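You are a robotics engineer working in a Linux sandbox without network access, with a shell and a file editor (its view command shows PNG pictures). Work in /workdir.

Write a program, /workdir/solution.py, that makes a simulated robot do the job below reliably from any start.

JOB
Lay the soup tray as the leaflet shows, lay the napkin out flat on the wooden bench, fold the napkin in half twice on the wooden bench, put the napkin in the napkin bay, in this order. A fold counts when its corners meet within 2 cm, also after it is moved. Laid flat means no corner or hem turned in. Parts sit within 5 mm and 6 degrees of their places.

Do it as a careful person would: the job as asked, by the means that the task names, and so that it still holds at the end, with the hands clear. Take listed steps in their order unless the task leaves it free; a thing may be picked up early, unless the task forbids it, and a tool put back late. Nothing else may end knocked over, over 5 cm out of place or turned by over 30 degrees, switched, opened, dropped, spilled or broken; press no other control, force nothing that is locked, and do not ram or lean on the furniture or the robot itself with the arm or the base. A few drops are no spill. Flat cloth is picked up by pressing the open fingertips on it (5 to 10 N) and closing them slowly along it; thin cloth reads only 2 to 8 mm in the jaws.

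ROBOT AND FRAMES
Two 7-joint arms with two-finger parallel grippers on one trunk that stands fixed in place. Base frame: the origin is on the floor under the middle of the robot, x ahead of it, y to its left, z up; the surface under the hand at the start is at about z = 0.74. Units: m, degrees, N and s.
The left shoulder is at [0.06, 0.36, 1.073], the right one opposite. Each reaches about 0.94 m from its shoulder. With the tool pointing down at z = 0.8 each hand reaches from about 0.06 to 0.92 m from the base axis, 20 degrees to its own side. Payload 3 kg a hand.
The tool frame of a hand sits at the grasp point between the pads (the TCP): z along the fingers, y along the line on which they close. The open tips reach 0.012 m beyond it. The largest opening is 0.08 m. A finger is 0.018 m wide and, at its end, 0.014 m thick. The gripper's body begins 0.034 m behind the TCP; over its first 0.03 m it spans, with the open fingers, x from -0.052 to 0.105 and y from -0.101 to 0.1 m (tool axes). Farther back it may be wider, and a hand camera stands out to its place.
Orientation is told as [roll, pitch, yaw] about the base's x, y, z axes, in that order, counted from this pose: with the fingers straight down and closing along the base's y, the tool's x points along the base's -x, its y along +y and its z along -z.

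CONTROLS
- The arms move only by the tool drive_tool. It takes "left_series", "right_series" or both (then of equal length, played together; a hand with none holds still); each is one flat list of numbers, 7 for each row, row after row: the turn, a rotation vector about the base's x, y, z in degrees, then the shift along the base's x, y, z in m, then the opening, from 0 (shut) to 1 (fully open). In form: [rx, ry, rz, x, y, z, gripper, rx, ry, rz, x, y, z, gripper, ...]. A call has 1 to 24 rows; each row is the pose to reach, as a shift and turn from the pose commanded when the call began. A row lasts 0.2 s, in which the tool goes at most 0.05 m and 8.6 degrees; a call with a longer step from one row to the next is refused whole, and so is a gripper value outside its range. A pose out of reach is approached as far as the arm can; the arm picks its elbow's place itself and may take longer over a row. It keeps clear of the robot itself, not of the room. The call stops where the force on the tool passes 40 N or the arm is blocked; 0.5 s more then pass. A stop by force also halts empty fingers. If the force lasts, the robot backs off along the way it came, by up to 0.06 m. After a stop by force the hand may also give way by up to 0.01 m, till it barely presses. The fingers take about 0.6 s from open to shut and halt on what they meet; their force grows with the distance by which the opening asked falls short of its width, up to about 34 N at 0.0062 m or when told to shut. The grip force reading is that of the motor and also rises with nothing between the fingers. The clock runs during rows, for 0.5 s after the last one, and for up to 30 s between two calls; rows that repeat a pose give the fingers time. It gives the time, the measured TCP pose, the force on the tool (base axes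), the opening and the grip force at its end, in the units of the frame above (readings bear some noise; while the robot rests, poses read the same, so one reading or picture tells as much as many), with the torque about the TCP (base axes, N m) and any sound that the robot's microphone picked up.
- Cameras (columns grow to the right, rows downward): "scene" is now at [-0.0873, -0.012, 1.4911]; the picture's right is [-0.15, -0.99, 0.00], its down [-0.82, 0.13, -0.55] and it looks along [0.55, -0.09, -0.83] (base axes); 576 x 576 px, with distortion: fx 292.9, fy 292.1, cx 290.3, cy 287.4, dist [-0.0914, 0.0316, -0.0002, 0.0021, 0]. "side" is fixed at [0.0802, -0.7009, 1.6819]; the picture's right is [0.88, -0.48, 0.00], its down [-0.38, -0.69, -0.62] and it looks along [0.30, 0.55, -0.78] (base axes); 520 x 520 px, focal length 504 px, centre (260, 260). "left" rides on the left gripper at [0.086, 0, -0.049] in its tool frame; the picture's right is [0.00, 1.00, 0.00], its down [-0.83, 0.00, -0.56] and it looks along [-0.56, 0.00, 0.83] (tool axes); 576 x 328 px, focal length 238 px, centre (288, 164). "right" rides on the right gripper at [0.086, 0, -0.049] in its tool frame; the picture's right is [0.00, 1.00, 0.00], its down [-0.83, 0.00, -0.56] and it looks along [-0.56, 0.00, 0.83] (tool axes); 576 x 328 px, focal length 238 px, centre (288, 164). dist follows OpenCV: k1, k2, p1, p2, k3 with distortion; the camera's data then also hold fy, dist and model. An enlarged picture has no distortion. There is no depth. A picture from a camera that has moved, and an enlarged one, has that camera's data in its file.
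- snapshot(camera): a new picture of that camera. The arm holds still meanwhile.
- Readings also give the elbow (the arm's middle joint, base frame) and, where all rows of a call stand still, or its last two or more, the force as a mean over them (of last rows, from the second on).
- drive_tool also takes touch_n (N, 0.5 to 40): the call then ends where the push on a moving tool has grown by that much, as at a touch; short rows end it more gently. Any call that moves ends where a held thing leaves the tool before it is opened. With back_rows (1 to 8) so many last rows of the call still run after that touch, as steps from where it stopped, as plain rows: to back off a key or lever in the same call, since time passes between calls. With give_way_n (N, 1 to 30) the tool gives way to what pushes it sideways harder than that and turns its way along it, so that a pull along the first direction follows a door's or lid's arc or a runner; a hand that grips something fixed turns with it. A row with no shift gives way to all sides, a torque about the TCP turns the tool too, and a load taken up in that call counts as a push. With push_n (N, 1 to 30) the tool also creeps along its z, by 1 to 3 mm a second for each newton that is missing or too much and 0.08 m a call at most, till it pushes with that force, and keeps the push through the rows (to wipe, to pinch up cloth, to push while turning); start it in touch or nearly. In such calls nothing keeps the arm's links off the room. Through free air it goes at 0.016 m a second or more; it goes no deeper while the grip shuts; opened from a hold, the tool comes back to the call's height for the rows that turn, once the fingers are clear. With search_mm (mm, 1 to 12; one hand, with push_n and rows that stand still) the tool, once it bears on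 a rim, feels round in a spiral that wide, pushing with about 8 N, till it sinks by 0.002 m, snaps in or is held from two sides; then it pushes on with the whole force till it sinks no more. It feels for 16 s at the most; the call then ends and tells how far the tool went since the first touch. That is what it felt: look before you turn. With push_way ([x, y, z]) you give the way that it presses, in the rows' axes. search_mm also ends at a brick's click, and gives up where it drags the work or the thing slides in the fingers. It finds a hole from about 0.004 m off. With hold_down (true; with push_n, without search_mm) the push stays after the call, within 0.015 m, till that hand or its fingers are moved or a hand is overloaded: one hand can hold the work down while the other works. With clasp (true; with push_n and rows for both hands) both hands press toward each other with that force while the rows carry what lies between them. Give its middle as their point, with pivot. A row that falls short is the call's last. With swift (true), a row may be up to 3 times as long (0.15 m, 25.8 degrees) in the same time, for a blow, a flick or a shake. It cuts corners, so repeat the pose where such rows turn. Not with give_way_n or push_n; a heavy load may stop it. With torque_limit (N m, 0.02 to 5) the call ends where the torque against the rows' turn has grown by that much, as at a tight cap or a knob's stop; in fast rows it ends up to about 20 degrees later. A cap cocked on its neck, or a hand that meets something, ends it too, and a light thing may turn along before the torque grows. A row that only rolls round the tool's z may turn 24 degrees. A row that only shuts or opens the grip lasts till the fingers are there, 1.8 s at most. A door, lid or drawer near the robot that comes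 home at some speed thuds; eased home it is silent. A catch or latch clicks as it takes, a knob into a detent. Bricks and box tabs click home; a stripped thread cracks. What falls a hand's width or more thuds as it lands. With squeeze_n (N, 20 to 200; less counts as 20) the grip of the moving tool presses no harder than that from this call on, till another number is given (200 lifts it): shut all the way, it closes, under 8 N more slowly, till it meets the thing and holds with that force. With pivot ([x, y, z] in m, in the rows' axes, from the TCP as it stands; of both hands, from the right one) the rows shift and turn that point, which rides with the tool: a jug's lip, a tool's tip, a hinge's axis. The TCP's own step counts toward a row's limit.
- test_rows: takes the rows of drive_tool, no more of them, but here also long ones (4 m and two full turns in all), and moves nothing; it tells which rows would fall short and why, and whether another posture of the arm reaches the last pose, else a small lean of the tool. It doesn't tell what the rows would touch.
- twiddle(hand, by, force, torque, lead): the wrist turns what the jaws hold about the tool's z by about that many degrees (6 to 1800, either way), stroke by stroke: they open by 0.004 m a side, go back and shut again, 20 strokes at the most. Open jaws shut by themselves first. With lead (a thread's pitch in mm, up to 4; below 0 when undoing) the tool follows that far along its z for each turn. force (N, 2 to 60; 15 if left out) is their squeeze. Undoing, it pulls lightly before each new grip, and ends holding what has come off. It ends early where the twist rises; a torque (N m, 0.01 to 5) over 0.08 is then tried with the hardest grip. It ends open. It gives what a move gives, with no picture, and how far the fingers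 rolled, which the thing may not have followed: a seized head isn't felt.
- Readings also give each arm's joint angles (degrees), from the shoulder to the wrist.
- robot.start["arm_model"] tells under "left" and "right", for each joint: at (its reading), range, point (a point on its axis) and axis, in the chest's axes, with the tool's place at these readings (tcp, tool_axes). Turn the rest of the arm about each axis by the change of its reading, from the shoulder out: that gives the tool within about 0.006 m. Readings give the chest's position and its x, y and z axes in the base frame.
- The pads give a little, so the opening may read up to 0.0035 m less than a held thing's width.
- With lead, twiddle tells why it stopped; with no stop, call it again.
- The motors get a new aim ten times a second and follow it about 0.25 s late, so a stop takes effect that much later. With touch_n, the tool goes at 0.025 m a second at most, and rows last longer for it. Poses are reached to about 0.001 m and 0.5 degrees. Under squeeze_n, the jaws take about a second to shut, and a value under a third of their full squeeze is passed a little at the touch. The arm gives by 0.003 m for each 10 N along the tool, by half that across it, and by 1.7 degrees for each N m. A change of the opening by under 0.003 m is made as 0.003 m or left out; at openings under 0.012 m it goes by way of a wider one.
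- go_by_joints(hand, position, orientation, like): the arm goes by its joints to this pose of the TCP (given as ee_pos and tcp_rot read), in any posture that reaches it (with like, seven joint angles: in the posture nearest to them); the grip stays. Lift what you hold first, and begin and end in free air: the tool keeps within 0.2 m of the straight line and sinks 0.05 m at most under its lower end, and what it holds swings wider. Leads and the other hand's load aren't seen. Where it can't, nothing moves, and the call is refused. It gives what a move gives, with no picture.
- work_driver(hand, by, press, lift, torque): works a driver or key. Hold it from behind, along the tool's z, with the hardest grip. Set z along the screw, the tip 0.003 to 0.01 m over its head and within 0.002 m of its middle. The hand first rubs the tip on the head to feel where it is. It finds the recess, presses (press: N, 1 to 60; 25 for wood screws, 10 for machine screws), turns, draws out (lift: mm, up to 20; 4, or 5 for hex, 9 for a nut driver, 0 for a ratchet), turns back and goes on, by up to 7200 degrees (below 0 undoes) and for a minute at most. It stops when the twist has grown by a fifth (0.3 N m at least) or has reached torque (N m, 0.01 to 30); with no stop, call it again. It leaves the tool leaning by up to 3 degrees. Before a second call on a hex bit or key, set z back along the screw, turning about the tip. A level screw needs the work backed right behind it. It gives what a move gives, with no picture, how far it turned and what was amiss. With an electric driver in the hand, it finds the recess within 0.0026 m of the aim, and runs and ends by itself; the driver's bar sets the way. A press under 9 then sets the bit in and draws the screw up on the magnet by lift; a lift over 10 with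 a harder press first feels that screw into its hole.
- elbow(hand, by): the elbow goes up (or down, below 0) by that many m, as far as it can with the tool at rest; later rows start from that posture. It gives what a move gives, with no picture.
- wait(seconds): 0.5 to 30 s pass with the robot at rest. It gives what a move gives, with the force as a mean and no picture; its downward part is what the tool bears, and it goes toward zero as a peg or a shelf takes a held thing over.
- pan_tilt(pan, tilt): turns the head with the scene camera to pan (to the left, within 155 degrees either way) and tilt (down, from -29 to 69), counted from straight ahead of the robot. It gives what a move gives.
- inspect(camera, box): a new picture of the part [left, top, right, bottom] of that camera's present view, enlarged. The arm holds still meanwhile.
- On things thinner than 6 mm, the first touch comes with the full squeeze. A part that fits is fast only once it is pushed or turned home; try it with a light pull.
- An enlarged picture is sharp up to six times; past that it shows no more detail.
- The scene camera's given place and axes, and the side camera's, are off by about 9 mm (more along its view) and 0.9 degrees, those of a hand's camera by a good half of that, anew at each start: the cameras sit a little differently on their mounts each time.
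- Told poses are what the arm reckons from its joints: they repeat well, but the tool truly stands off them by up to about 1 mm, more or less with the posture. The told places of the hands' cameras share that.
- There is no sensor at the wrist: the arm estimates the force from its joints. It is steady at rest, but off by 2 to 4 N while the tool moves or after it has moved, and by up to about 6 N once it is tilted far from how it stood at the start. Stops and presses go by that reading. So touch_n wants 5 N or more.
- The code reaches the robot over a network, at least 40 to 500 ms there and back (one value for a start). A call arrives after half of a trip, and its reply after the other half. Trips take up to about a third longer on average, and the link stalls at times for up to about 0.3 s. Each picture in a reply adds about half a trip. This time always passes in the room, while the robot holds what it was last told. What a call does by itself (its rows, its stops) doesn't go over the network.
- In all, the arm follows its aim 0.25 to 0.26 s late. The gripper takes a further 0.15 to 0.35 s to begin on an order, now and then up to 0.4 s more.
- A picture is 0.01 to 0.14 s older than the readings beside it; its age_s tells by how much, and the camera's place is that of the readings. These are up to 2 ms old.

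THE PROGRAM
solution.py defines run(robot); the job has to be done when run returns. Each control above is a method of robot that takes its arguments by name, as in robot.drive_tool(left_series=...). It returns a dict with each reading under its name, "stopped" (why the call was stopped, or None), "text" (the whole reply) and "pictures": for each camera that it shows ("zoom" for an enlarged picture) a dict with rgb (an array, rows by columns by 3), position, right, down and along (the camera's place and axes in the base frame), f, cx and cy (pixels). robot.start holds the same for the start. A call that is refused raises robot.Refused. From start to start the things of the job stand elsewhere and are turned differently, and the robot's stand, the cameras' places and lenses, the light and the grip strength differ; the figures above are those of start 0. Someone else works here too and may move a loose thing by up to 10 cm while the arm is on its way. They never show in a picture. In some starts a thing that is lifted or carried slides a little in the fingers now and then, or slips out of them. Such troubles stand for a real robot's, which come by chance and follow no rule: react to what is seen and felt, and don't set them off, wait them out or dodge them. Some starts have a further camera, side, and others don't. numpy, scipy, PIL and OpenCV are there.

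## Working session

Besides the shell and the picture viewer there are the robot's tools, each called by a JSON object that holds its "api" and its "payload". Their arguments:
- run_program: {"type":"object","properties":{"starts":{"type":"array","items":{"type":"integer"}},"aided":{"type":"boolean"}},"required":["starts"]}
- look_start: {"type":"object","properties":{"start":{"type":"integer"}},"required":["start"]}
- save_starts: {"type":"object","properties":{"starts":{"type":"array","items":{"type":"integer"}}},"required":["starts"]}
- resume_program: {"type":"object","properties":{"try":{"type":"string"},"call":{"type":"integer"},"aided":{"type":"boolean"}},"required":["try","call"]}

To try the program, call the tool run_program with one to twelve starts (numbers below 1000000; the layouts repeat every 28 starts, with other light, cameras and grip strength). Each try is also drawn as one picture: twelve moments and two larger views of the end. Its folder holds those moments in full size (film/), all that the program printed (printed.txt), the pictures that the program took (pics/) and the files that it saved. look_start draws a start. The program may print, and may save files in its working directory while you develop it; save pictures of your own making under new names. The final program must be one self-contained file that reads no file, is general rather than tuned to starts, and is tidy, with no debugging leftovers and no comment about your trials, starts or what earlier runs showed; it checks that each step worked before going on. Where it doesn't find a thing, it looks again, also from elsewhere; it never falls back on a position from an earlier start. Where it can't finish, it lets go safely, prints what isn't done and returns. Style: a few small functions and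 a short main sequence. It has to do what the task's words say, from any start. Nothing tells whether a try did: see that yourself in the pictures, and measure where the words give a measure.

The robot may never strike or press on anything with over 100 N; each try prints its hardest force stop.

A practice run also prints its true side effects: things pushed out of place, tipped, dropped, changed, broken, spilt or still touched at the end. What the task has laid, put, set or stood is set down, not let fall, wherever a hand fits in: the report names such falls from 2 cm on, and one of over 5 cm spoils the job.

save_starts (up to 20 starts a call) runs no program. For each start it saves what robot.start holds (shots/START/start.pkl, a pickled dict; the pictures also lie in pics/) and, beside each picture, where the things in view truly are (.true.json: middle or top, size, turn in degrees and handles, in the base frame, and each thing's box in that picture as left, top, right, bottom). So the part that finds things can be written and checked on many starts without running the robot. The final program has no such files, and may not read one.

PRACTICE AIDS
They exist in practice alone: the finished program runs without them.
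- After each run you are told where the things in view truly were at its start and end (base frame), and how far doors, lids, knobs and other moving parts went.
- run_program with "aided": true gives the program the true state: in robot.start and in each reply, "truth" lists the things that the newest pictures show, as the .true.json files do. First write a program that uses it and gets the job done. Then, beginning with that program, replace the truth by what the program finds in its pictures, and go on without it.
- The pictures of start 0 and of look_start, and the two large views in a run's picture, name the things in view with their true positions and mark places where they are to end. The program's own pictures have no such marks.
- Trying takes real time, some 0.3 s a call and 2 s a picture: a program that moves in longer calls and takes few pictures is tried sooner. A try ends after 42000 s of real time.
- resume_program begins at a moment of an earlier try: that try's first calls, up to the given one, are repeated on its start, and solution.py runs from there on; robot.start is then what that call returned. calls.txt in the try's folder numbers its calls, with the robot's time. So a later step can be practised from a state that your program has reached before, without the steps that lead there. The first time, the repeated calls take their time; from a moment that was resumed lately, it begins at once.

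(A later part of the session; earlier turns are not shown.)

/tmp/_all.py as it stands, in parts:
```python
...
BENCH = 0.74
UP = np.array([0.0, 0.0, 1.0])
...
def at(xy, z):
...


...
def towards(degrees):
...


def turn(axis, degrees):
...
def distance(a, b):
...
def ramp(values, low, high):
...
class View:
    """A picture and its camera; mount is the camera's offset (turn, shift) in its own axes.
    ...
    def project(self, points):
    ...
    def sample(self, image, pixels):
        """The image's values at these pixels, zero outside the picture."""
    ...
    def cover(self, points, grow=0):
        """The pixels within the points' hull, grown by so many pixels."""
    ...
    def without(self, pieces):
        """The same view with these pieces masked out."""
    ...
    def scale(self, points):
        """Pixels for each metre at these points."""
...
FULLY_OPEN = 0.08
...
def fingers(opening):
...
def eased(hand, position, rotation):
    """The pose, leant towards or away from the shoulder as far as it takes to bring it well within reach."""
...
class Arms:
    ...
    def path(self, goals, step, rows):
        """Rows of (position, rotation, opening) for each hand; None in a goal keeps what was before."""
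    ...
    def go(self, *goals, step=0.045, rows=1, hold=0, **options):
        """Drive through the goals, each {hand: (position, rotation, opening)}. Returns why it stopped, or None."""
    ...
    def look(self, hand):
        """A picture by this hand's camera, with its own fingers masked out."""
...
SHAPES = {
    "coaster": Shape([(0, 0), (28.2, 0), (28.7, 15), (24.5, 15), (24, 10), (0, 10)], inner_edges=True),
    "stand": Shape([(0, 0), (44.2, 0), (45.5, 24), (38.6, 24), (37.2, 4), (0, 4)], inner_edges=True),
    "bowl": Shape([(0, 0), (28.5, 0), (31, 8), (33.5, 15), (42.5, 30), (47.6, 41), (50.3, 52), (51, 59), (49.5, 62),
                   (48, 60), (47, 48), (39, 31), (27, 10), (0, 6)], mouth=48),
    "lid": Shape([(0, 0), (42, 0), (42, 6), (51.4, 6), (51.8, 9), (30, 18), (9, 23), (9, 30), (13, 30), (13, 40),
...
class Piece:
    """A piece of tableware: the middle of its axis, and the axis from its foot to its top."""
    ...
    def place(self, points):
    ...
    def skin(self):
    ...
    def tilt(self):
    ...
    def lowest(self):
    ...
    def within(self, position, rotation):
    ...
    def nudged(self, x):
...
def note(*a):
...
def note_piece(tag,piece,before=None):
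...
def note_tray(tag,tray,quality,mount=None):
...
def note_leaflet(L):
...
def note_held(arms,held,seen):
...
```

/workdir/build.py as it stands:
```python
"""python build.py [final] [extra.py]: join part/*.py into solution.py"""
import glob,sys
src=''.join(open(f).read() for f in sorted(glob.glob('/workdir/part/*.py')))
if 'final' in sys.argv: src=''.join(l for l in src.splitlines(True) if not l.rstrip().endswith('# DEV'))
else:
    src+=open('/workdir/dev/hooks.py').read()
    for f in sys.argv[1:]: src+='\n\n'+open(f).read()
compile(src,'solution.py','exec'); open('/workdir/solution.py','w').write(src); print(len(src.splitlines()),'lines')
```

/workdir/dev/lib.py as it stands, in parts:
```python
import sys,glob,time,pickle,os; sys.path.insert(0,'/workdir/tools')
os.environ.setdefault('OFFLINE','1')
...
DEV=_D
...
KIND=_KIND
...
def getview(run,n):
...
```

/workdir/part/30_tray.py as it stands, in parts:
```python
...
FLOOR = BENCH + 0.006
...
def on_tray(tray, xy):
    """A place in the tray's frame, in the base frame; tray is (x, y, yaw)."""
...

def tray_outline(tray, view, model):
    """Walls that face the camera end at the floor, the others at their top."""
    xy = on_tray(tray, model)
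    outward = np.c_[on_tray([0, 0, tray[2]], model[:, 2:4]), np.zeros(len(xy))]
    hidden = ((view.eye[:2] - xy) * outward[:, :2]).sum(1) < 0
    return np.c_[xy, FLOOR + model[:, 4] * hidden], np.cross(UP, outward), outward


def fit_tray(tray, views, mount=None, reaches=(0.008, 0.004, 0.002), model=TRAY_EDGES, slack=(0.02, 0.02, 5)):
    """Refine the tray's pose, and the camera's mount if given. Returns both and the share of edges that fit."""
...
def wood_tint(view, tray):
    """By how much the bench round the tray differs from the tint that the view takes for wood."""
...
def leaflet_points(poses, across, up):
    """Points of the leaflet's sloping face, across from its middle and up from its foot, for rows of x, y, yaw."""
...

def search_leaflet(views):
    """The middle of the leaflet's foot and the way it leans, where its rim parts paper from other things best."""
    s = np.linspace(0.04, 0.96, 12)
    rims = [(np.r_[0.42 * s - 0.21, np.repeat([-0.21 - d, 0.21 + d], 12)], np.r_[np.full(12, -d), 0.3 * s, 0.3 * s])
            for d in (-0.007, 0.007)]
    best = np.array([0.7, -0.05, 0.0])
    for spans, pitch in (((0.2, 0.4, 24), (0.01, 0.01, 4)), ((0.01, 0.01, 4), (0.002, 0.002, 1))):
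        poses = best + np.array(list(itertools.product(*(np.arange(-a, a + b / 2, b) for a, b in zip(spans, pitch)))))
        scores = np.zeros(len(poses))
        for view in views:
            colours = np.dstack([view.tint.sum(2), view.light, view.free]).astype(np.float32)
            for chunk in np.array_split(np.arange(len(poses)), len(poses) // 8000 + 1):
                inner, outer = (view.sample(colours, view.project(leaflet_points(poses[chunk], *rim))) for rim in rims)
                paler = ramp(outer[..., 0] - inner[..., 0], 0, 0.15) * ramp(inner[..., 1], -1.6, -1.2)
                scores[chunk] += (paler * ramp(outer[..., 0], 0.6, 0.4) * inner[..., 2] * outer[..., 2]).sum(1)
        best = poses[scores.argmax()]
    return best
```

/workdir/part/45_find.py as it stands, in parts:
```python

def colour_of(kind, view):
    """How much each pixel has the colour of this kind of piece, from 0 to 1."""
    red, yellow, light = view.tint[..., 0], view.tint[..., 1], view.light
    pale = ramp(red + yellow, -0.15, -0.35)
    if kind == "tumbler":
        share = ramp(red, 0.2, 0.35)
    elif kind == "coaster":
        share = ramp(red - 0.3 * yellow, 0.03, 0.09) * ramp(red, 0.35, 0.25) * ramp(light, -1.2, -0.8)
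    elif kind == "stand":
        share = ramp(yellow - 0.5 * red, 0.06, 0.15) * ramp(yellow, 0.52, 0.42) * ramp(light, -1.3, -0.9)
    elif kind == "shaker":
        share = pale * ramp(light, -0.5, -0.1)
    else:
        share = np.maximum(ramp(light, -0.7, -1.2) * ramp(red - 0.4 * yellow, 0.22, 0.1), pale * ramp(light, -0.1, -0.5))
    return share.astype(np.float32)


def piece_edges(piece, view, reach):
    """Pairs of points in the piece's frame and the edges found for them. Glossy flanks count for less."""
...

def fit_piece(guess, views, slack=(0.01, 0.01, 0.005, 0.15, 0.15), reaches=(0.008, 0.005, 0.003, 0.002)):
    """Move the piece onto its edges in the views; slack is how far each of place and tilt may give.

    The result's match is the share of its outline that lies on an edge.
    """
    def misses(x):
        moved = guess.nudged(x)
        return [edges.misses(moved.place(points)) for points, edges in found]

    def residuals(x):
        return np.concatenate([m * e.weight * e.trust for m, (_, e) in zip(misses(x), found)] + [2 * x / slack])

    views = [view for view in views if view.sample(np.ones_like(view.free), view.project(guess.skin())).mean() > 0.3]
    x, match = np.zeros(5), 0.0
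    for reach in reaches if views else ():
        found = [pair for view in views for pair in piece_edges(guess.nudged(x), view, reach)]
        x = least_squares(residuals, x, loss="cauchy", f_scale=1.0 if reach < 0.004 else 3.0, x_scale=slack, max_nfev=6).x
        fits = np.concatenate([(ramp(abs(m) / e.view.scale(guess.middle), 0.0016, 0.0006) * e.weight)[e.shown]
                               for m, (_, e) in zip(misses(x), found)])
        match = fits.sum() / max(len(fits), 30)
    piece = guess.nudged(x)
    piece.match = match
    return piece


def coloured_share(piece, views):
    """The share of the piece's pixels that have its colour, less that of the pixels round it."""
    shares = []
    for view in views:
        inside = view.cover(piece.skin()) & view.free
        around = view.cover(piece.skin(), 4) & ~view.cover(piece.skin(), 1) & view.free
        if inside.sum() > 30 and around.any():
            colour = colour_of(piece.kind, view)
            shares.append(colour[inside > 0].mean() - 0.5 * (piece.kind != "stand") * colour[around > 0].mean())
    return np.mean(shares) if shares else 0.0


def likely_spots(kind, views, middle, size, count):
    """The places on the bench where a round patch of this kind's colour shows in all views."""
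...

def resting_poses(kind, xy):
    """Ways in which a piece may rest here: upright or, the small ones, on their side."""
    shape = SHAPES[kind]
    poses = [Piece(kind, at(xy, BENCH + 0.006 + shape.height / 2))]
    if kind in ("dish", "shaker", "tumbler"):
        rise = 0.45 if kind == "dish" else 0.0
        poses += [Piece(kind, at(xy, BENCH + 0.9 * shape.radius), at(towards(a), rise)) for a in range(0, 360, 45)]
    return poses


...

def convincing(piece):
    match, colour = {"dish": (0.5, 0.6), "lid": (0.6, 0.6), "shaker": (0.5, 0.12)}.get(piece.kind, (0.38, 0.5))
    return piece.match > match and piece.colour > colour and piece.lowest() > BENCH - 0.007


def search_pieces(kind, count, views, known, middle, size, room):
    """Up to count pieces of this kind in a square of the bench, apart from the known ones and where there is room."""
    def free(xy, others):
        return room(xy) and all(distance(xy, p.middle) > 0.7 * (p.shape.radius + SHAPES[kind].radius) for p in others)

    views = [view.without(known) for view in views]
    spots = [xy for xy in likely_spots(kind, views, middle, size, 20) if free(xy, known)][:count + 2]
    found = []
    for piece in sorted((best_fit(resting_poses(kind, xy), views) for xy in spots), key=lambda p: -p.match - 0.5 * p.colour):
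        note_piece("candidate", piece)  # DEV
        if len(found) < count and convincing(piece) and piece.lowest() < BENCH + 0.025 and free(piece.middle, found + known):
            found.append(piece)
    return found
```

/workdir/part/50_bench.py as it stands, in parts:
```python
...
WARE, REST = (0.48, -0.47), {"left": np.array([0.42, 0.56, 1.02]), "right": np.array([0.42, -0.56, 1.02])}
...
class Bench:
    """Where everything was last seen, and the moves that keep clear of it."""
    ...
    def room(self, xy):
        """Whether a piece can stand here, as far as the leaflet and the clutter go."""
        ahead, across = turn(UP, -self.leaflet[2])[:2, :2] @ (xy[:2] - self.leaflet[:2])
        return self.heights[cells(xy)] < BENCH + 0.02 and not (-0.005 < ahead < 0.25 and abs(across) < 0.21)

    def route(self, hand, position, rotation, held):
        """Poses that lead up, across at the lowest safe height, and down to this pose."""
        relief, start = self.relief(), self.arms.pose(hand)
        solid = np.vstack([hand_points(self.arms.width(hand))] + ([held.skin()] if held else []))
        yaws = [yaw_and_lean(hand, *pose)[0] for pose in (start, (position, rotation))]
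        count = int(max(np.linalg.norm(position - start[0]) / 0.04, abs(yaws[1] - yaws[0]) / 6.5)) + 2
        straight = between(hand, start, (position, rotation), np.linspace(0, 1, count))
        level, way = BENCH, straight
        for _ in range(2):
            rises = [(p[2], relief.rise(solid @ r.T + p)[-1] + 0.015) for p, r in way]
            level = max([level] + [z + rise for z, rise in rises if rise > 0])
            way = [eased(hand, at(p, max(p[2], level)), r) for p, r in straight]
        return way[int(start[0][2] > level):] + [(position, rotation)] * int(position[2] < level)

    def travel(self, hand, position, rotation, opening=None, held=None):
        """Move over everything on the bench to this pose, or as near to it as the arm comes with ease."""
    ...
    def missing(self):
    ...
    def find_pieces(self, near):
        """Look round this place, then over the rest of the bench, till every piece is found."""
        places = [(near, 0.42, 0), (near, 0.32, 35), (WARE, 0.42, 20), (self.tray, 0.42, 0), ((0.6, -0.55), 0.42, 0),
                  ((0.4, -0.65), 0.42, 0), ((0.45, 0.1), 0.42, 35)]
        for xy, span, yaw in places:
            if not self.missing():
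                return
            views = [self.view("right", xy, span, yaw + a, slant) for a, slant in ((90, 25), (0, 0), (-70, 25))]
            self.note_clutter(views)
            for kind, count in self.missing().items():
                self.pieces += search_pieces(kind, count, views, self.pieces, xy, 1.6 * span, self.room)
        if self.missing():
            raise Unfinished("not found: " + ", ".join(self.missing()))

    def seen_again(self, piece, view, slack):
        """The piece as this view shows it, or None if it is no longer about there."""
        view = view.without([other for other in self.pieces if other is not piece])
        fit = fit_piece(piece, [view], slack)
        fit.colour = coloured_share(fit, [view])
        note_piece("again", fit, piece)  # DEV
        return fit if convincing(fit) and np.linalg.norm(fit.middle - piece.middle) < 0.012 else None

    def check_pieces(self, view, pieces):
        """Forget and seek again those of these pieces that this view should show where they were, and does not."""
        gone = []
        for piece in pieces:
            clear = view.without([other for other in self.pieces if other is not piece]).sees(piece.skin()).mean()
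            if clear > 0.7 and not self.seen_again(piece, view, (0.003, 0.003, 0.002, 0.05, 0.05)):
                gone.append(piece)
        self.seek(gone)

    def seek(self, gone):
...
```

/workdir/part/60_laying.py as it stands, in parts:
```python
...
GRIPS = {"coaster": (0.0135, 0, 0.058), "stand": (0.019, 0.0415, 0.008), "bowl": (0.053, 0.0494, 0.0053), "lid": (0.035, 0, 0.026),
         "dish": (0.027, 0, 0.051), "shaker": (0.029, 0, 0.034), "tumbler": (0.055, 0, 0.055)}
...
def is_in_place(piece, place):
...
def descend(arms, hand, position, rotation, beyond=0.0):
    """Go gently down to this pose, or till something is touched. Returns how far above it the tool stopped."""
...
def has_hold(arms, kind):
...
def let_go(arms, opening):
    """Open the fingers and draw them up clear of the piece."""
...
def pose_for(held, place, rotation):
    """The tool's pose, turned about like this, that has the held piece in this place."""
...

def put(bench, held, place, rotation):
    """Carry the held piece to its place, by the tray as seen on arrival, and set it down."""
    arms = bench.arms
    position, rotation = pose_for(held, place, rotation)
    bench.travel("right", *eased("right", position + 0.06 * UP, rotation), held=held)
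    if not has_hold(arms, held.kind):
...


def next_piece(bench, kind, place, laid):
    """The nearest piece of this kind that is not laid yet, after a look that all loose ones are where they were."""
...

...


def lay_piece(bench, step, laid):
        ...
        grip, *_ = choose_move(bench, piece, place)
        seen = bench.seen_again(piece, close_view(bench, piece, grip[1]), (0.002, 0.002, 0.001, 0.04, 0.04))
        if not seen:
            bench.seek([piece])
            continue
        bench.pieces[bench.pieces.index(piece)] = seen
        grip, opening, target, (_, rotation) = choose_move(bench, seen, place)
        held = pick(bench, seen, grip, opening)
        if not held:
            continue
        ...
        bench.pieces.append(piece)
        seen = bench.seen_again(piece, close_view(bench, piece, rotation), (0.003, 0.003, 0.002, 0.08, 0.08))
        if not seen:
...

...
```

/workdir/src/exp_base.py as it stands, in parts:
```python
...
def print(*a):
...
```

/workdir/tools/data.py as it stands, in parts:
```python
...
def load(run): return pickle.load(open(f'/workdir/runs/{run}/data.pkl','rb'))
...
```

View /workdir/view/a.png

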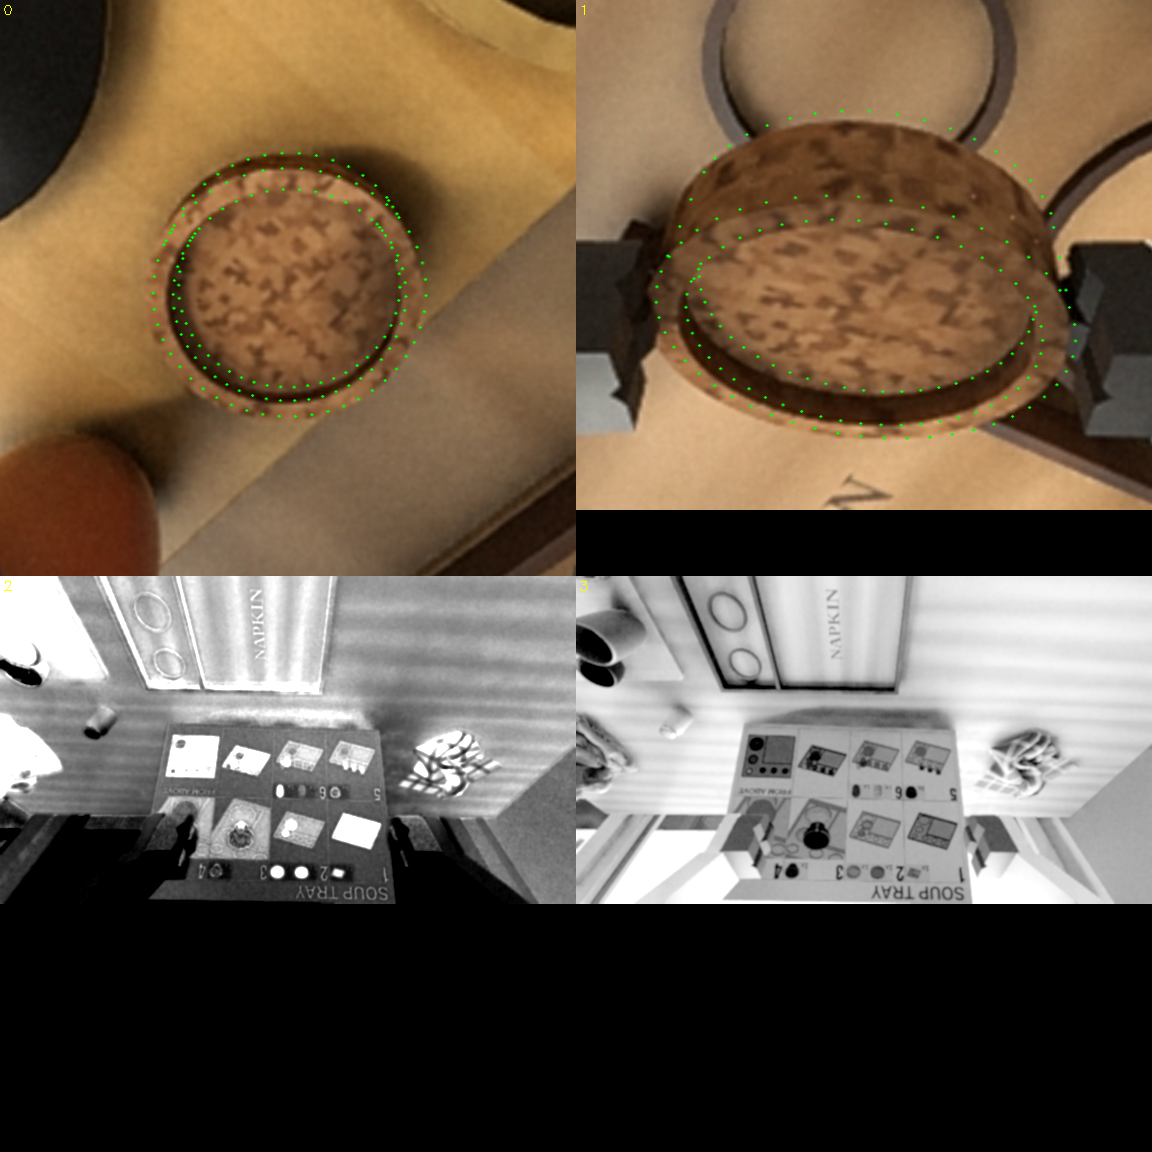

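```bash
cd /workdir; cat > tools/ed.py <<'E'
def sub(f,a,b):
    f='/workdir/part/'+f if '/' not in f else f
    s=open(f).read(); assert s.count(a)==1,(f,a,s.count(a)); open(f,'w').write(s.replace(a,b))
def swap(f,start,end,new):
    """replace from start up to (not including) end; end None = to the end of file"""
    f='/workdir/part/'+f if '/' not in f else f
    s=open(f).read(); assert s.count(start)==1,(f,start,s.count(start)); i=s.index(start); j=len(s) if end is None else s.index(end,i+1)
    open(f,'w').write(s[:i]+new+s[j:])
E
cat > /tmp/e.py <<'E'
import sys; sys.path.insert(0,'/workdir/tools')
from ed import *
swap('45_find.py','def fit_piece(','def coloured_share','''def robust_step(misses, weights, x, slack, tolerance):
    """The x that makes the weighted misses small, far ones counting for little, and stays within about slack of zero."""
    first = misses(x)
    slopes = np.array([(misses(x + step) - first) / 1e-4 for step in 1e-4 * np.eye(len(x))]).T
    hold, change = 1 / np.square(slack), np.zeros(len(x))
    for _ in range(6):
        w = weights / (1 + ((first + slopes @ change) / tolerance) ** 2)
        change = -np.linalg.solve(slopes.T @ (w[:, None] * slopes) + np.diag(hold), slopes.T @ (w * first) + hold * x)
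    return x + change


def fit_piece(guess, views, slack=(0.01, 0.01, 0.005, 0.2, 0.2), reaches=(0.008, 0.005, 0.003, 0.002)):
    """Move the piece onto its edges in the views; slack is how far each of place and tilt may give.

    The result's match is the share of its outline that lies on an edge.
    """
    def misses(x):
        moved = guess.nudged(x)
        return np.concatenate([e.misses(moved.place(points)) / e.view.scale(guess.middle) for points, e in found])

    views = [view for view in views if view.sample(np.ones_like(view.free), view.project(guess.skin())).mean() > 0.3]
    x, match = np.zeros(5), 0.0
    for reach in reaches if views else ():
        found = [pair for view in views for pair in piece_edges(guess.nudged(x), view, reach)]
        weight, trust, shown = (np.concatenate([getattr(e, name) for _, e in found]) for name in ("weight", "trust", "shown"))
        x = robust_step(misses, (weight * trust) ** 2 * len(views) / max(len(weight), 30) / 1.5e-4 ** 2, x, slack, reach / 2.5)
        match = (ramp(abs(misses(x)), 0.0016, 0.0006) * weight).sum() / max(shown.sum(), 30)
    piece = guess.nudged(x)
    piece.match = match
    return piece


def stood_on(piece, views, levels):
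    """The piece upright on the nearest of these levels, if the views agree with that."""
    level = min(levels, key=lambda z: abs(z - piece.level(0)[2]))
    if piece.tilt() > 15 or abs(level - piece.level(0)[2]) > 0.005:
        return piece
    upright = fit_piece(Piece(piece.kind, at(piece.middle, level + piece.shape.height / 2)), views, SLIDING, (0.004, 0.002))
    upright.colour = piece.colour
    return upright if piece.tilt() < 4 or upright.match > 0.93 * piece.match else piece


''')
sub('45_find.py','''def colour_of(''','''SLIDING = (0.004, 0.004, 1e-4, 1e-3, 1e-3)


def colour_of(''')
swap('30_tray.py','def search_leaflet',None,'''def search_leaflet(views):
    """The middle of the leaflet's foot and the way it leans, where its foot and sides lie on edges best."""
    s = np.linspace(0.04, 0.96, 12)
    best = np.array([0.7, -0.05, 0.0])
    for spans, pitch, gap in (((0.2, 0.4, 24), (0.008, 0.008, 3), 0.007), ((0.01, 0.01, 4), (0.002, 0.002, 1), 0.003)):
        rims = [(np.r_[0.42 * s - 0.21, np.repeat([-0.21 - d, 0.21 + d], 12)], np.r_[np.full(12, -d), 0.2 * s, 0.2 * s])
                for d in (-gap, gap)]
        poses = best + np.array(list(itertools.product(*(np.arange(-a, a + b / 2, b) for a, b in zip(spans, pitch)))))
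        scores = np.zeros((len(poses), 3))
        for view in views:
            colours = np.dstack([3 * view.tint.sum(2), view.light, view.free]).astype(np.float32)
            for chunk in np.array_split(np.arange(len(poses)), len(poses) // 8000 + 1):
                inner, outer = (view.sample(colours, view.project(leaflet_points(poses[chunk], *rim))) for rim in rims)
                step = np.clip(outer - inner, -0.3, 0.3) * inner[..., 2:] * outer[..., 2:]
                step *= ramp(inner[..., :1], 0.3, -0.1)
                scores[chunk] += np.linalg.norm(step[..., :2].reshape(-1, 3, 12, 2).mean(2), axis=2)
        best = poses[np.sqrt(scores).sum(1).argmax()]
    return best
''')
sub('45_find.py','''def search_pieces(kind, count, views, known, middle, size, room):''','''def search_pieces(kind, count, views, known, middle, size, room):''')
sub('50_bench.py','''                self.pieces += search_pieces(kind, count, views, self.pieces, xy, 1.6 * span, self.room)
''','''                for piece in search_pieces(kind, count, views, self.pieces, xy, 1.6 * span, self.room):
                    self.pieces.append(stood_on(piece, [view.without(self.pieces) for view in views], self.levels(piece.middle)))
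                    note_piece("found", self.pieces[-1])  # DEV
''')
sub('50_bench.py','''    def route(''','''    def levels(self, xy):
        """The heights of what a piece may stand on here."""
        inside = np.all(abs(on_tray([0, 0, -self.tray[2]], xy[:2] - self.tray[:2])) < [0.16, 0.145])
        return (FLOOR,) if inside else (BENCH, BENCH + 0.01)

    def route(''')
sub('50_bench.py','def seen_again(self, piece, view, slack):','def seen_again(self, piece, view):')
sub('50_bench.py','fit_piece(piece, [view], slack)','fit_piece(piece, [view], SLIDING, (0.005, 0.003, 0.002))')
sub('50_bench.py',', (0.003, 0.003, 0.002, 0.05, 0.05))',')')
sub('60_laying.py',', (0.002, 0.002, 0.001, 0.04, 0.04))',')')
sub('60_laying.py',', (0.003, 0.003, 0.002, 0.08, 0.08))',')')
E
python /tmp/e.py; cat > dev/t3.py <<'E'
import os; os.environ['OFFLINE']='2'
from lib import *
M=pickle.load(open('dev/mounts.pkl','rb'))
def mk(c,m,wood):
    v=View(c,m,wood); p,R=c['tcp']
    for f in fingers(.08): v.free&=~v.cover(f@R.T+p,7)
    return v
for s in map(int,sys.argv[1:]):
    d=load('036_start%d'%s); T=[]
    for c in d:
        for t in c['truth']:
            if t['name'] in KIND and t not in T: T.append(t)
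    wood=wood_tint(View(d[0],M[s][0],(0,0)),M[s][2]); t0=time.time()
    V=[mk(d[i],M[s][0],wood) for i in (4,6,8)]
    b=Bench(None); b.tray=M[s][2]; t=[t for c in d for t in c['truth'] if 'leaflet' in t['name']][0]; b.leaflet=np.r_[t['centre'][:2]-.0965*towards(t['yaw']+90),t['yaw']+90]
    it=iter(V); b.view=lambda *a: next(it); t0=time.time()
    try: b.find_pieces(WARE)
    except StopIteration: print('MISSING',b.missing())
    out=[]
    for p in b.pieces:
        t=min((t for t in T if KIND[t['name']]==p.kind),key=lambda t:distance(t['centre'],p.middle))
        out.append('%s[%.2f e%.1f t%d/%d]'%(p.kind[:3],p.match,1000*np.linalg.norm(p.middle-t['centre']),p.tilt(),t['tilt']))
    print(s,*out,'%.1f'%(time.time()-t0))
E
(python dev/t3.py 0 1 5 > /tmp/a.txt &  python dev/t3.py 12 13 26 > /tmp/b.txt; wait); cat /tmp/a.txt /tmp/b.txt
cat > dev/t9.py <<'E'
from lib import *
for r in ('039_start0','039_start3'):
    t0=time.time(); note_leaflet(search_leaflet([getview(r,4),getview(r,5)])); print(time.time()-t0)
v=getview('039_start0',13); note_piece('',fit_piece(Piece('coaster',[.4132,-.3597,.7575]),[v],SLIDING,(0.005, 0.003, 0.002)))
v=getview('039_start0',14); p,R=v.picture['tcp']
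for sl in ((0.002, 0.002, 0.002, 0.04, 0.04),(0.004, 0.004, 0.004, 0.15, 0.15)): note_piece('',fit_piece(Piece('coaster',[.3327,-.1409,.8135]),[v],sl))
E
python dev/t9.py
```

```text
0 lid[0.98 e1.3 t0/0] bow[0.70 e1.8 t0/0] tum[0.53 e1.2 t0/0] sta[0.68 e1.4 t0/0] coa[0.58 e0.9 t0/0] sha[0.79 e1.7 t0/0] dis[0.82 e1.6 t0/0] dis[0.77 e1.5 t0/0] dis[0.69 e1.5 t21/19] 7.6
MISSING {'stand': 1}
1 lid[0.97 e1.2 t0/0] bow[0.75 e1.8 t12/12] tum[0.64 e1.1 t0/0] coa[0.53 e1.8 t11/14] sha[0.67 e0.9 t0/0] dis[0.72 e1.4 t0/0] dis[0.66 e1.3 t0/0] dis[0.69 e2.1 t7/0] 8.1
5 lid[0.94 e1.2 t0/0] bow[0.65 e0.5 t0/0] tum[0.63 e1.6 t0/0] sta[0.65 e1.4 t0/0] coa[0.65 e1.3 t0/0] sha[0.76 e1.3 t0/0] dis[0.76 e1.5 t0/0] dis[0.77 e2.2 t23/22] dis[0.79 e0.4 t66/66] 8.1
12 lid[0.92 e0.5 t0/0] bow[0.70 e1.2 t0/0] tum[0.68 e1.6 t0/0] sta[0.73 e1.2 t0/0] coa[0.66 e1.4 t0/0] sha[0.69 e2.2 t91/91] dis[0.82 e1.7 t0/0] dis[0.81 e1.2 t0/0] dis[0.69 e0.3 t0/0] 8.7
13 lid[0.91 e1.6 t0/0] bow[0.75 e2.7 t17/17] tum[0.57 e1.1 t0/0] sta[0.65 e1.9 t0/0] coa[0.69 e1.7 t0/0] sha[0.70 e1.6 t92/91] dis[0.80 e1.3 t0/0] dis[0.81 e1.0 t67/66] dis[0.69 e1.3 t0/0] 9.5
26 lid[0.94 e0.5 t0/0] bow[0.75 e1.0 t0/0] tum[0.55 e1.2 t0/0] sta[0.64 e2.7 t11/11] coa[0.59 e2.5 t14/16] sha[0.61 e1.8 t0/0] dis[0.84 e0.8 t68/66] dis[0.71 e1.0 t0/0] dis[0.71 e5.1 t11/0] 9.0
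  leaflet [0.688 -0.05 -2] [0.0024 -0.0014 0]
2.1387031078338623
  leaflet [0.724 -0.124 7] [0.0026 0.0034 -1]
1.924929141998291
   coaster [0.4149 -0.3597 0.7575] tilt 0.0 m 0.81 c -1.00  true err [0.9 -0.7 0.5] tilt 0
   coaster [0.3315 -0.14 0.8123] tilt 1.9 m 0.56 c -1.00  true err [-6.5 -3 2.3] tilt 14
   coaster [0.3329 -0.1404 0.8118] tilt 5.1 m 0.61 c -1.00  true err [-5.1 -3.4 1.8] tilt 14
```

```bash
cd /workdir; sed -i "s/^import os; os.environ\['OFFLINE'\]='2'/import os; os.environ.setdefault('OFFLINE','2')/" dev/t3.py; OFFLINE=1 python dev/t3.py 1 | grep -E 'stand|dish'; OFFLINE=1 python dev/t3.py 26 | grep -E 'dish'
```

```text
  candidate stand [0.2709 -0.4498 0.7661] tilt 27.4 m 0.35 c 0.83  
  candidate stand [0.4622 -0.4712 0.7619] tilt 21.8 m 0.20 c 0.97  
  candidate stand [0.4395 -0.6269 0.7568] tilt 11.2 m 0.24 c 0.73  
  candidate dish [0.4972 -0.6347 0.7662] tilt 3.7 m 0.73 c 0.83  
  candidate dish [0.5764 -0.6617 0.766] tilt 4.3 m 0.70 c 0.81  
  candidate dish [0.6422 -0.5548 0.756] tilt 7.0 m 0.69 c 0.80  
  candidate dish [0.7735 -0.7136 0.759] tilt 57.0 m 0.42 c 0.43  
  candidate dish [0.5884 -0.2636 0.7659] tilt 68.8 m 0.28 c 0.48  
  found dish [0.4966 -0.6351 0.767] tilt 0.0 m 0.72 c 0.83  
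  found dish [0.5757 -0.6622 0.767] tilt 0.0 m 0.66 c 0.81  
  found dish [0.6422 -0.5548 0.756] tilt 7.0 m 0.69 c 0.80  
MISSING {'stand': 1}
  candidate dish [0.4913 -0.5882 0.7627] tilt 68.7 m 0.84 c 0.79  
  candidate dish [0.5759 -0.4587 0.7655] tilt 1.7 m 0.76 c 0.83  
  candidate dish [0.5897 -0.345 0.7633] tilt 11.1 m 0.71 c 0.83  
  candidate dish [0.1905 -0.3444 0.7557] tilt 60.3 m 0.41 c 0.58  
  candidate dish [0.1867 -0.3706 0.7619] tilt 69.5 m 0.17 c 0.58  
  found dish [0.4913 -0.5882 0.7627] tilt 68.7 m 0.84 c 0.79  
  found dish [0.5755 -0.4591 0.767] tilt 0.0 m 0.71 c 0.83  
  found dish [0.5897 -0.345 0.7633] tilt 11.1 m 0.71 c 0.83  
```

```bash
cd /workdir; cat > /tmp/e.py <<'E'
import sys; sys.path.insert(0,'/workdir/tools')
from ed import *
swap('45_find.py','def stood_on(','def coloured_share','')
swap('45_find.py','def resting_poses(','def convincing','''def best_of(fits):
    return max(fits, key=lambda piece: piece.match - (piece.lowest() < BENCH - 0.007))


def fit_upright(kind, xy, levels, views):
    """The best fit of a piece that stands on one of these levels, near this place."""
    shifts = [(0, 0)] + [0.008 * towards(a) for a in range(0, 360, 90)] * SHAPES[kind].inner_edges
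    return best_of(fit_piece(Piece(kind, at(xy[:2] + shift, z + SHAPES[kind].height / 2)), views, (0.01, 0.01, *SLIDING[2:]))
                   for z in levels for shift in shifts)


def best_fit(kind, xy, levels, views):
    """The piece near this place: upright if that fits about as well as tilted or, the small ones, on its side."""
    upright = fit_upright(kind, xy, levels, views)
    fits = [fit_piece(upright, views)]
    if kind in ("dish", "shaker", "tumbler"):
        middle, rise = at(xy, levels[0] + 0.9 * SHAPES[kind].radius), 0.45 if kind == "dish" else 0.0
        fits += [fit_piece(Piece(kind, middle, at(towards(a), rise)), views) for a in range(0, 360, 45)]
    first = best_of(fits)
    shakes = [[0, 0, 0, *0.3 * towards(a)] for a in range(0, 360, 90)] + [[*d * first.axis, 0, 0] for d in (-0.008, 0, 0.008)]
    guesses = [first.nudged(np.array(x)) for x in shakes] + [Piece(kind, first.middle, -first.axis)] * int(first.tilt() > 45)
    piece = best_of(fit_piece(guess, views) for guess in guesses)
    if piece.tilt() < 30:
        upright = best_of([upright] + [fit_piece(Piece(kind, at(piece.middle, z + piece.shape.height / 2)), views, SLIDING) for z in levels])
        note("   upright", kind, upright.match / (piece.match + 1e-9), piece.tilt(), piece.match)  # DEV
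        if upright.match > 0.85 * piece.match or (piece.tilt() < 4 and np.linalg.norm(piece.middle - upright.middle) < 0.005):
            piece = upright
    piece.colour = coloured_share(piece, views)
    return piece


''')
swap('45_find.py','def search_pieces(',None,'''def search_pieces(kind, count, views, bench, middle, size):
    """Up to count further pieces of this kind in a square of the bench."""
    def free(xy):
        clear = (distance(xy, p.middle) > 0.7 * (p.shape.radius + SHAPES[kind].radius) for p in bench.pieces + found)
        return bench.room(xy) and all(clear)

    views, found = [view.without(bench.pieces) for view in views], []
    spots = [xy for xy in likely_spots(kind, views, middle, size, 20) if free(xy)][:count + 2]
    for piece in sorted((best_fit(kind, xy, bench.levels(xy), views) for xy in spots), key=lambda p: -p.match - 0.5 * p.colour):
        note_piece("candidate", piece)  # DEV
        if len(found) < count and convincing(piece) and piece.lowest() < BENCH + 0.025 and free(piece.middle):
            found.append(piece)
    return found
''')
swap('50_bench.py','                for piece in search_pieces(','        if self.missing():\n            raise','''                self.pieces += search_pieces(kind, count, views, self, xy, 1.6 * span)
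''')
E
python /tmp/e.py; (OFFLINE=1 python dev/t3.py 0 1 5 > /tmp/a.txt &  OFFLINE=1 python dev/t3.py 12 13 26 > /tmp/b.txt; wait); cat /tmp/a.txt /tmp/b.txt | grep -v -E 'candidate|upright'; cat /tmp/a.txt /tmp/b.txt | grep upright | awk '$5>0.5 && $4>4.5'
```

```text
0 lid[0.98 e1.3 t0/0] bow[0.70 e1.8 t0/0] tum[0.52 e1.2 t0/0] sta[0.68 e1.4 t0/0] coa[0.59 e0.9 t0/0] sha[0.80 e1.7 t0/0] dis[0.82 e1.6 t0/0] dis[0.78 e1.6 t0/0] dis[0.69 e1.5 t21/19] 12.3
1 lid[0.97 e1.3 t0/0] bow[0.75 e1.7 t12/12] tum[0.64 e1.1 t0/0] sta[0.69 e2.5 t0/0] coa[0.53 e1.8 t11/14] sha[0.68 e0.9 t0/0] dis[0.72 e1.4 t0/0] dis[0.66 e1.3 t0/0] dis[0.64 e1.6 t0/0] 12.0
5 lid[0.94 e1.2 t0/0] bow[0.65 e0.6 t0/0] tum[0.63 e1.6 t0/0] sta[0.68 e1.3 t0/0] coa[0.65 e1.3 t0/0] sha[0.75 e1.3 t0/0] dis[0.77 e2.1 t23/22] dis[0.76 e1.5 t0/0] dis[0.79 e0.4 t66/66] 10.7
12 lid[0.92 e0.5 t0/0] bow[0.69 e1.2 t0/0] tum[0.68 e1.6 t0/0] sta[0.73 e1.2 t0/0] coa[0.67 e1.4 t0/0] sha[0.69 e2.2 t90/91] dis[0.83 e1.7 t0/0] dis[0.81 e1.3 t0/0] dis[0.69 e0.3 t0/0] 13.2
13 lid[0.91 e1.5 t0/0] bow[0.76 e2.5 t17/17] tum[0.57 e1.1 t0/0] sta[0.65 e2.2 t0/0] coa[0.69 e1.7 t0/0] sha[0.70 e1.6 t92/91] dis[0.80 e1.3 t0/0] dis[0.81 e0.9 t67/66] dis[0.70 e1.3 t0/0] 13.3
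26 lid[0.93 e0.5 t0/0] bow[0.74 e1.1 t0/0] tum[0.56 e1.1 t0/0] sta[0.63 e2.4 t11/11] coa[0.58 e2.9 t14/16] sha[0.61 e1.8 t0/0] dis[0.84 e0.9 t68/66] dis[0.73 e1.0 t0/0] dis[0.63 e1.9 t0/0] 11.8
   upright lid 0.2675 4.739 0.6696
   upright dish 0.8305 21.05 0.6878
   upright bowl 0.4619 12.13 0.7527
   upright coaster 0.7766 11.44 0.5276
   upright lid 0.2715 5.166 0.6889
   upright dish 0.633 23.27 0.7715
   upright lid 0.3068 4.621 0.6956
   upright lid 0.3856 8.456 0.5685
   upright bowl 0.4093 17.43 0.7591
   upright dish 0.964 5.967 0.7237
   upright tumbler 1.029 6.158 0.5464
   upright tumbler 1.027 6.189 0.5413
   upright stand 0.6509 11.1 0.6345
   upright coaster 0.8316 14.07 0.5769
   upright dish 0.8746 13.12 0.7243
```

```bash
cd /workdir; cat > /tmp/e.py <<'E'
import sys; sys.path.insert(0,'/workdir/tools')
from ed import *
swap('60_laying.py','def put(','def next_piece','''def held_as_seen(arms, held, view):
    """The piece in the tool's frame, corrected if the view shows that it sits otherwise in the fingers."""
    pose = arms.pose("right")
    expected = fit_piece(held.moved(*pose), [view], (0.0007, 0.0007, 0.0007, 0.01, 0.01), (0.003, 0.002))
    guesses = [held.moved(np.array([dx, 0, dz]), turn([0, 1, 0], a)).moved(*pose)
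               for a in (0, -14, 14) for dx, dz in ((0, 0), (-0.005, 0), (0.005, 0), (0, 0.005))]
    seen = max((fit_piece(guess, [view], (0.003, 0.003, 0.003, 0.1, 0.1)) for guess in guesses), key=lambda piece: piece.match)
    note_held(arms, held, expected)  # DEV
    note_held(arms, held, seen)  # DEV
    return seen.within(*pose) if seen.match > expected.match + 0.2 else held


def put(bench, held, place, rotation):
    """Carry the held piece to its place, by the tray as seen on arrival, and set it down."""
    arms = bench.arms
    position, rotation = pose_for(held, place, rotation)
    bench.travel("right", *eased("right", position + 0.06 * UP, rotation), held=held)
    if not has_hold(arms, held.kind):
        return None
    view = arms.look("right")
    held = held_as_seen(arms, held, view)
    view = view.without(bench.pieces + [held.moved(*arms.pose("right"))])
    tray, _, quality = fit_tray(bench.tray, [view], reaches=(0.004, 0.002, 0.001), slack=(0.002, 0.002, 0.3))
    note_tray("local", tray, quality)  # DEV
    if quality > 0.4:
        place = Piece(place.kind, at(on_tray(tray, in_tray(bench.tray, place.middle)), place.middle[2]), place.axis)
    position, rotation = pose_for(held, place, rotation)
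    arms.go({"right": (position + 0.014 * UP, rotation)}, step=0.02, hold=1)
    short = descend(arms, "right", position, rotation, 0.004)
    note("set down", held.kind, short, arms.pose("right")[0] - position)  # DEV
    if 0.0025 < short < 0.008 and place.tilt() < 1:
        arms.go({"right": ()}, hold=2, push_n=6, search_mm=4, push_way=[0, 0, -1])
        note("searched", arms.pose("right")[0] - position, arms.state["text"].split("head pan")[1])  # DEV
    let_go(arms, min(GRIPS[held.kind][2] + 0.009, FULLY_OPEN))
    return Piece(place.kind, at(place.middle, place.lowest() + place.shape.height / 2)) if place.tilt() < 30 else place


''')
sub('30_tray.py','''def tray_outline(''','''def in_tray(tray, xy):
    return (np.asarray(xy)[..., :2] - tray[:2]) @ turn(UP, tray[2])[:2, :2]


def tray_outline(''')
sub('50_bench.py','np.all(abs(on_tray([0, 0, -self.tray[2]], xy[:2] - self.tray[:2])) < [0.16, 0.145])','np.all(abs(in_tray(self.tray, xy)) < [0.16, 0.145])')
sub('50_bench.py','turn(UP, -self.leaflet[2])[:2, :2] @ (xy[:2] - self.leaflet[:2])','in_tray(self.leaflet, xy)')
sub('60_laying.py','''        if not seen:
            bench.seek([piece])
        elif is_in_place(seen, place):
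            return piece
        else:
            bench.pieces[-1] = seen
''','''        if seen and is_in_place(seen, place):
            return piece
        bench.seek([piece])
''')
E
python /tmp/e.py; python build.py; cat > tools/sum.sh <<'E'
grep -h -v -E '^  go|candidate|upright|^  view|^  again' "$@" | cut -c1-190
E
```

```text
1131 lines
```

{"api": "run_program", "payload": {"starts": [0,3], "aided": true}}

```text
start 0: the program ran to its end; ended at 231 s after 119 calls; force stops 0; side effects: none; picture: runs/040_start0/film.png
truly, at the start (base frame, m): soup tray middle [0.437, -0.112, 0.751], turned 179.0 degrees; straw bowl stand middle [0.308, -0.379, 0.762], turned -90.0 degrees; clay soup bowl middle [0.313, -0.507, 0.781], turned -90.0 degrees; soup bowl lid middle [0.423, -0.463, 0.771], turned -90.0 degrees; sauce dish middle [0.555, -0.424, 0.767], turned -90.0 degrees; sauce dish middle [0.556, -0.514, 0.767], turned -90.0 degrees; sauce dish middle [0.459, -0.584, 0.762], turned 88.0 degrees; cork coaster middle [0.414, -0.359, 0.757], turned -90.0 degrees; red clay tumbler middle [0.498, -0.358, 0.786], turned -90.0 degrees; salt shaker middle [0.662, -0.369, 0.769], turned -43.0 degrees; napkin middle [0.795, 0.342, 0.754], its own corners [[0.754, 0.314, 0.741], [0.715, 0.382, 0.741], [0.784, 0.447, 0.75], [0.878, 0.253, 0.741]], 35% lying open; wooden bench top [0.63, -0.1, 0.74], turned -90.0 degrees; napkin bay top [0.499, -0.066, 0.746], turned 179.0 degrees; tray leaflet middle [0.782, -0.052, 0.873], turned -92.0 degrees; table ware board middle [0.42, -0.445, 0.745], turned -90.0 degrees
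truly, at the end (base frame, m): soup tray middle [0.437, -0.113, 0.751], turned 180.0 degrees; straw bowl stand middle [0.338, -0.03, 0.758], turned -97.0 degrees; clay soup bowl middle [0.336, -0.027, 0.782], turned -9.0 degrees; soup bowl lid middle [0.423, -0.463, 0.771], turned -90.0 degrees; sauce dish middle [0.555, -0.424, 0.767], turned -90.0 degrees; sauce dish middle [0.556, -0.514, 0.767], turned -90.0 degrees; sauce dish middle [0.459, -0.584, 0.762], turned 88.0 degrees; cork coaster middle [0.333, -0.141, 0.753], turned -17.0 degrees; red clay tumbler middle [0.498, -0.358, 0.786], turned -90.0 degrees; salt shaker middle [0.662, -0.369, 0.769], turned -43.0 degrees; napkin middle [0.795, 0.342, 0.754], its own corners [[0.754, 0.314, 0.741], [0.715, 0.382, 0.741], [0.784, 0.447, 0.75], [0.878, 0.253, 0.741]], 35% lying open; wooden bench top [0.63, -0.1, 0.74], turned -90.0 degrees; napkin bay top [0.499, -0.066, 0.746], turned 180.0 degrees; table ware board middle [0.42, -0.445, 0.745], turned -90.0 degrees; yellow t-shirt middle [0.769, -0.635, 0.775], its own corners (two of the hem, then the upper outer ends) [[0.689, -0.63, 0.742], [0.764, -0.612, 0.741], [0.786, -0.733, 0.741], [0.709, -0.562, 0.743]], the middle of its top edge [0.861, -0.687, 0.742], 17% lying open
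Not done: not found: bowl

start 3: the program ran to its end; ended at 256 s after 117 calls; force stops 0; side effects: none; picture: runs/040_start3/film.png
truly, at the start (base frame, m): soup tray middle [0.492, -0.069, 0.751], turned -87.0 degrees; straw bowl stand middle [0.356, -0.434, 0.762], turned 20.0 degrees; clay soup bowl middle [0.339, -0.6, 0.781], turned -91.0 degrees; soup bowl lid middle [0.493, -0.513, 0.771], turned -90.0 degrees; sauce dish middle [0.715, -0.531, 0.757], turned -73.0 degrees; sauce dish middle [0.625, -0.565, 0.767], turned -90.0 degrees; sauce dish middle [0.548, -0.585, 0.767], turned -90.0 degrees; cork coaster middle [0.484, -0.409, 0.757], turned -90.0 degrees; red clay tumbler middle [0.7, -0.407, 0.776], turned 179.0 degrees; salt shaker middle [0.556, -0.427, 0.779], turned 12.0 degrees; napkin middle [0.81, 0.344, 0.754], its own corners [[0.778, 0.307, 0.741], [0.721, 0.362, 0.741], [0.821, 0.453, 0.741], [0.91, 0.265, 0.741]], 38% lying open; wooden bench top [0.68, -0.15, 0.74], turned -90.0 degrees; napkin bay top [0.442, -0.009, 0.746], turned -87.0 degrees; table ware board middle [0.49, -0.495, 0.745], turned -90.0 degrees; tray leaflet middle [0.817, -0.114, 0.873], turned -82.0 degrees
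truly, at the end (base frame, m): soup tray middle [0.492, -0.069, 0.751], turned -87.0 degrees; straw bowl stand middle [0.417, -0.172, 0.758], turned 61.0 degrees; clay soup bowl middle [0.416, -0.17, 0.782], turned -27.0 degrees; soup bowl lid middle [0.493, -0.513, 0.771], turned -90.0 degrees; sauce dish middle [0.715, -0.531, 0.757], turned -73.0 degrees; sauce dish middle [0.625, -0.565, 0.767], turned -90.0 degrees; sauce dish middle [0.548, -0.585, 0.767], turned -90.0 degrees; cork coaster middle [0.526, -0.172, 0.753], turned -144.0 degrees; red clay tumbler middle [0.7, -0.407, 0.776], turned 179.0 degrees; salt shaker middle [0.556, -0.427, 0.779], turned 12.0 degrees; napkin middle [0.81, 0.344, 0.754], its own corners [[0.778, 0.307, 0.741], [0.721, 0.362, 0.741], [0.821, 0.453, 0.741], [0.91, 0.265, 0.741]], 38% lying open; wooden bench top [0.68, -0.15, 0.74], turned -90.0 degrees; napkin bay top [0.442, -0.009, 0.746], turned -87.0 degrees; table ware board middle [0.49, -0.495, 0.745], turned -90.0 degrees
Not done: not found: bowl
```

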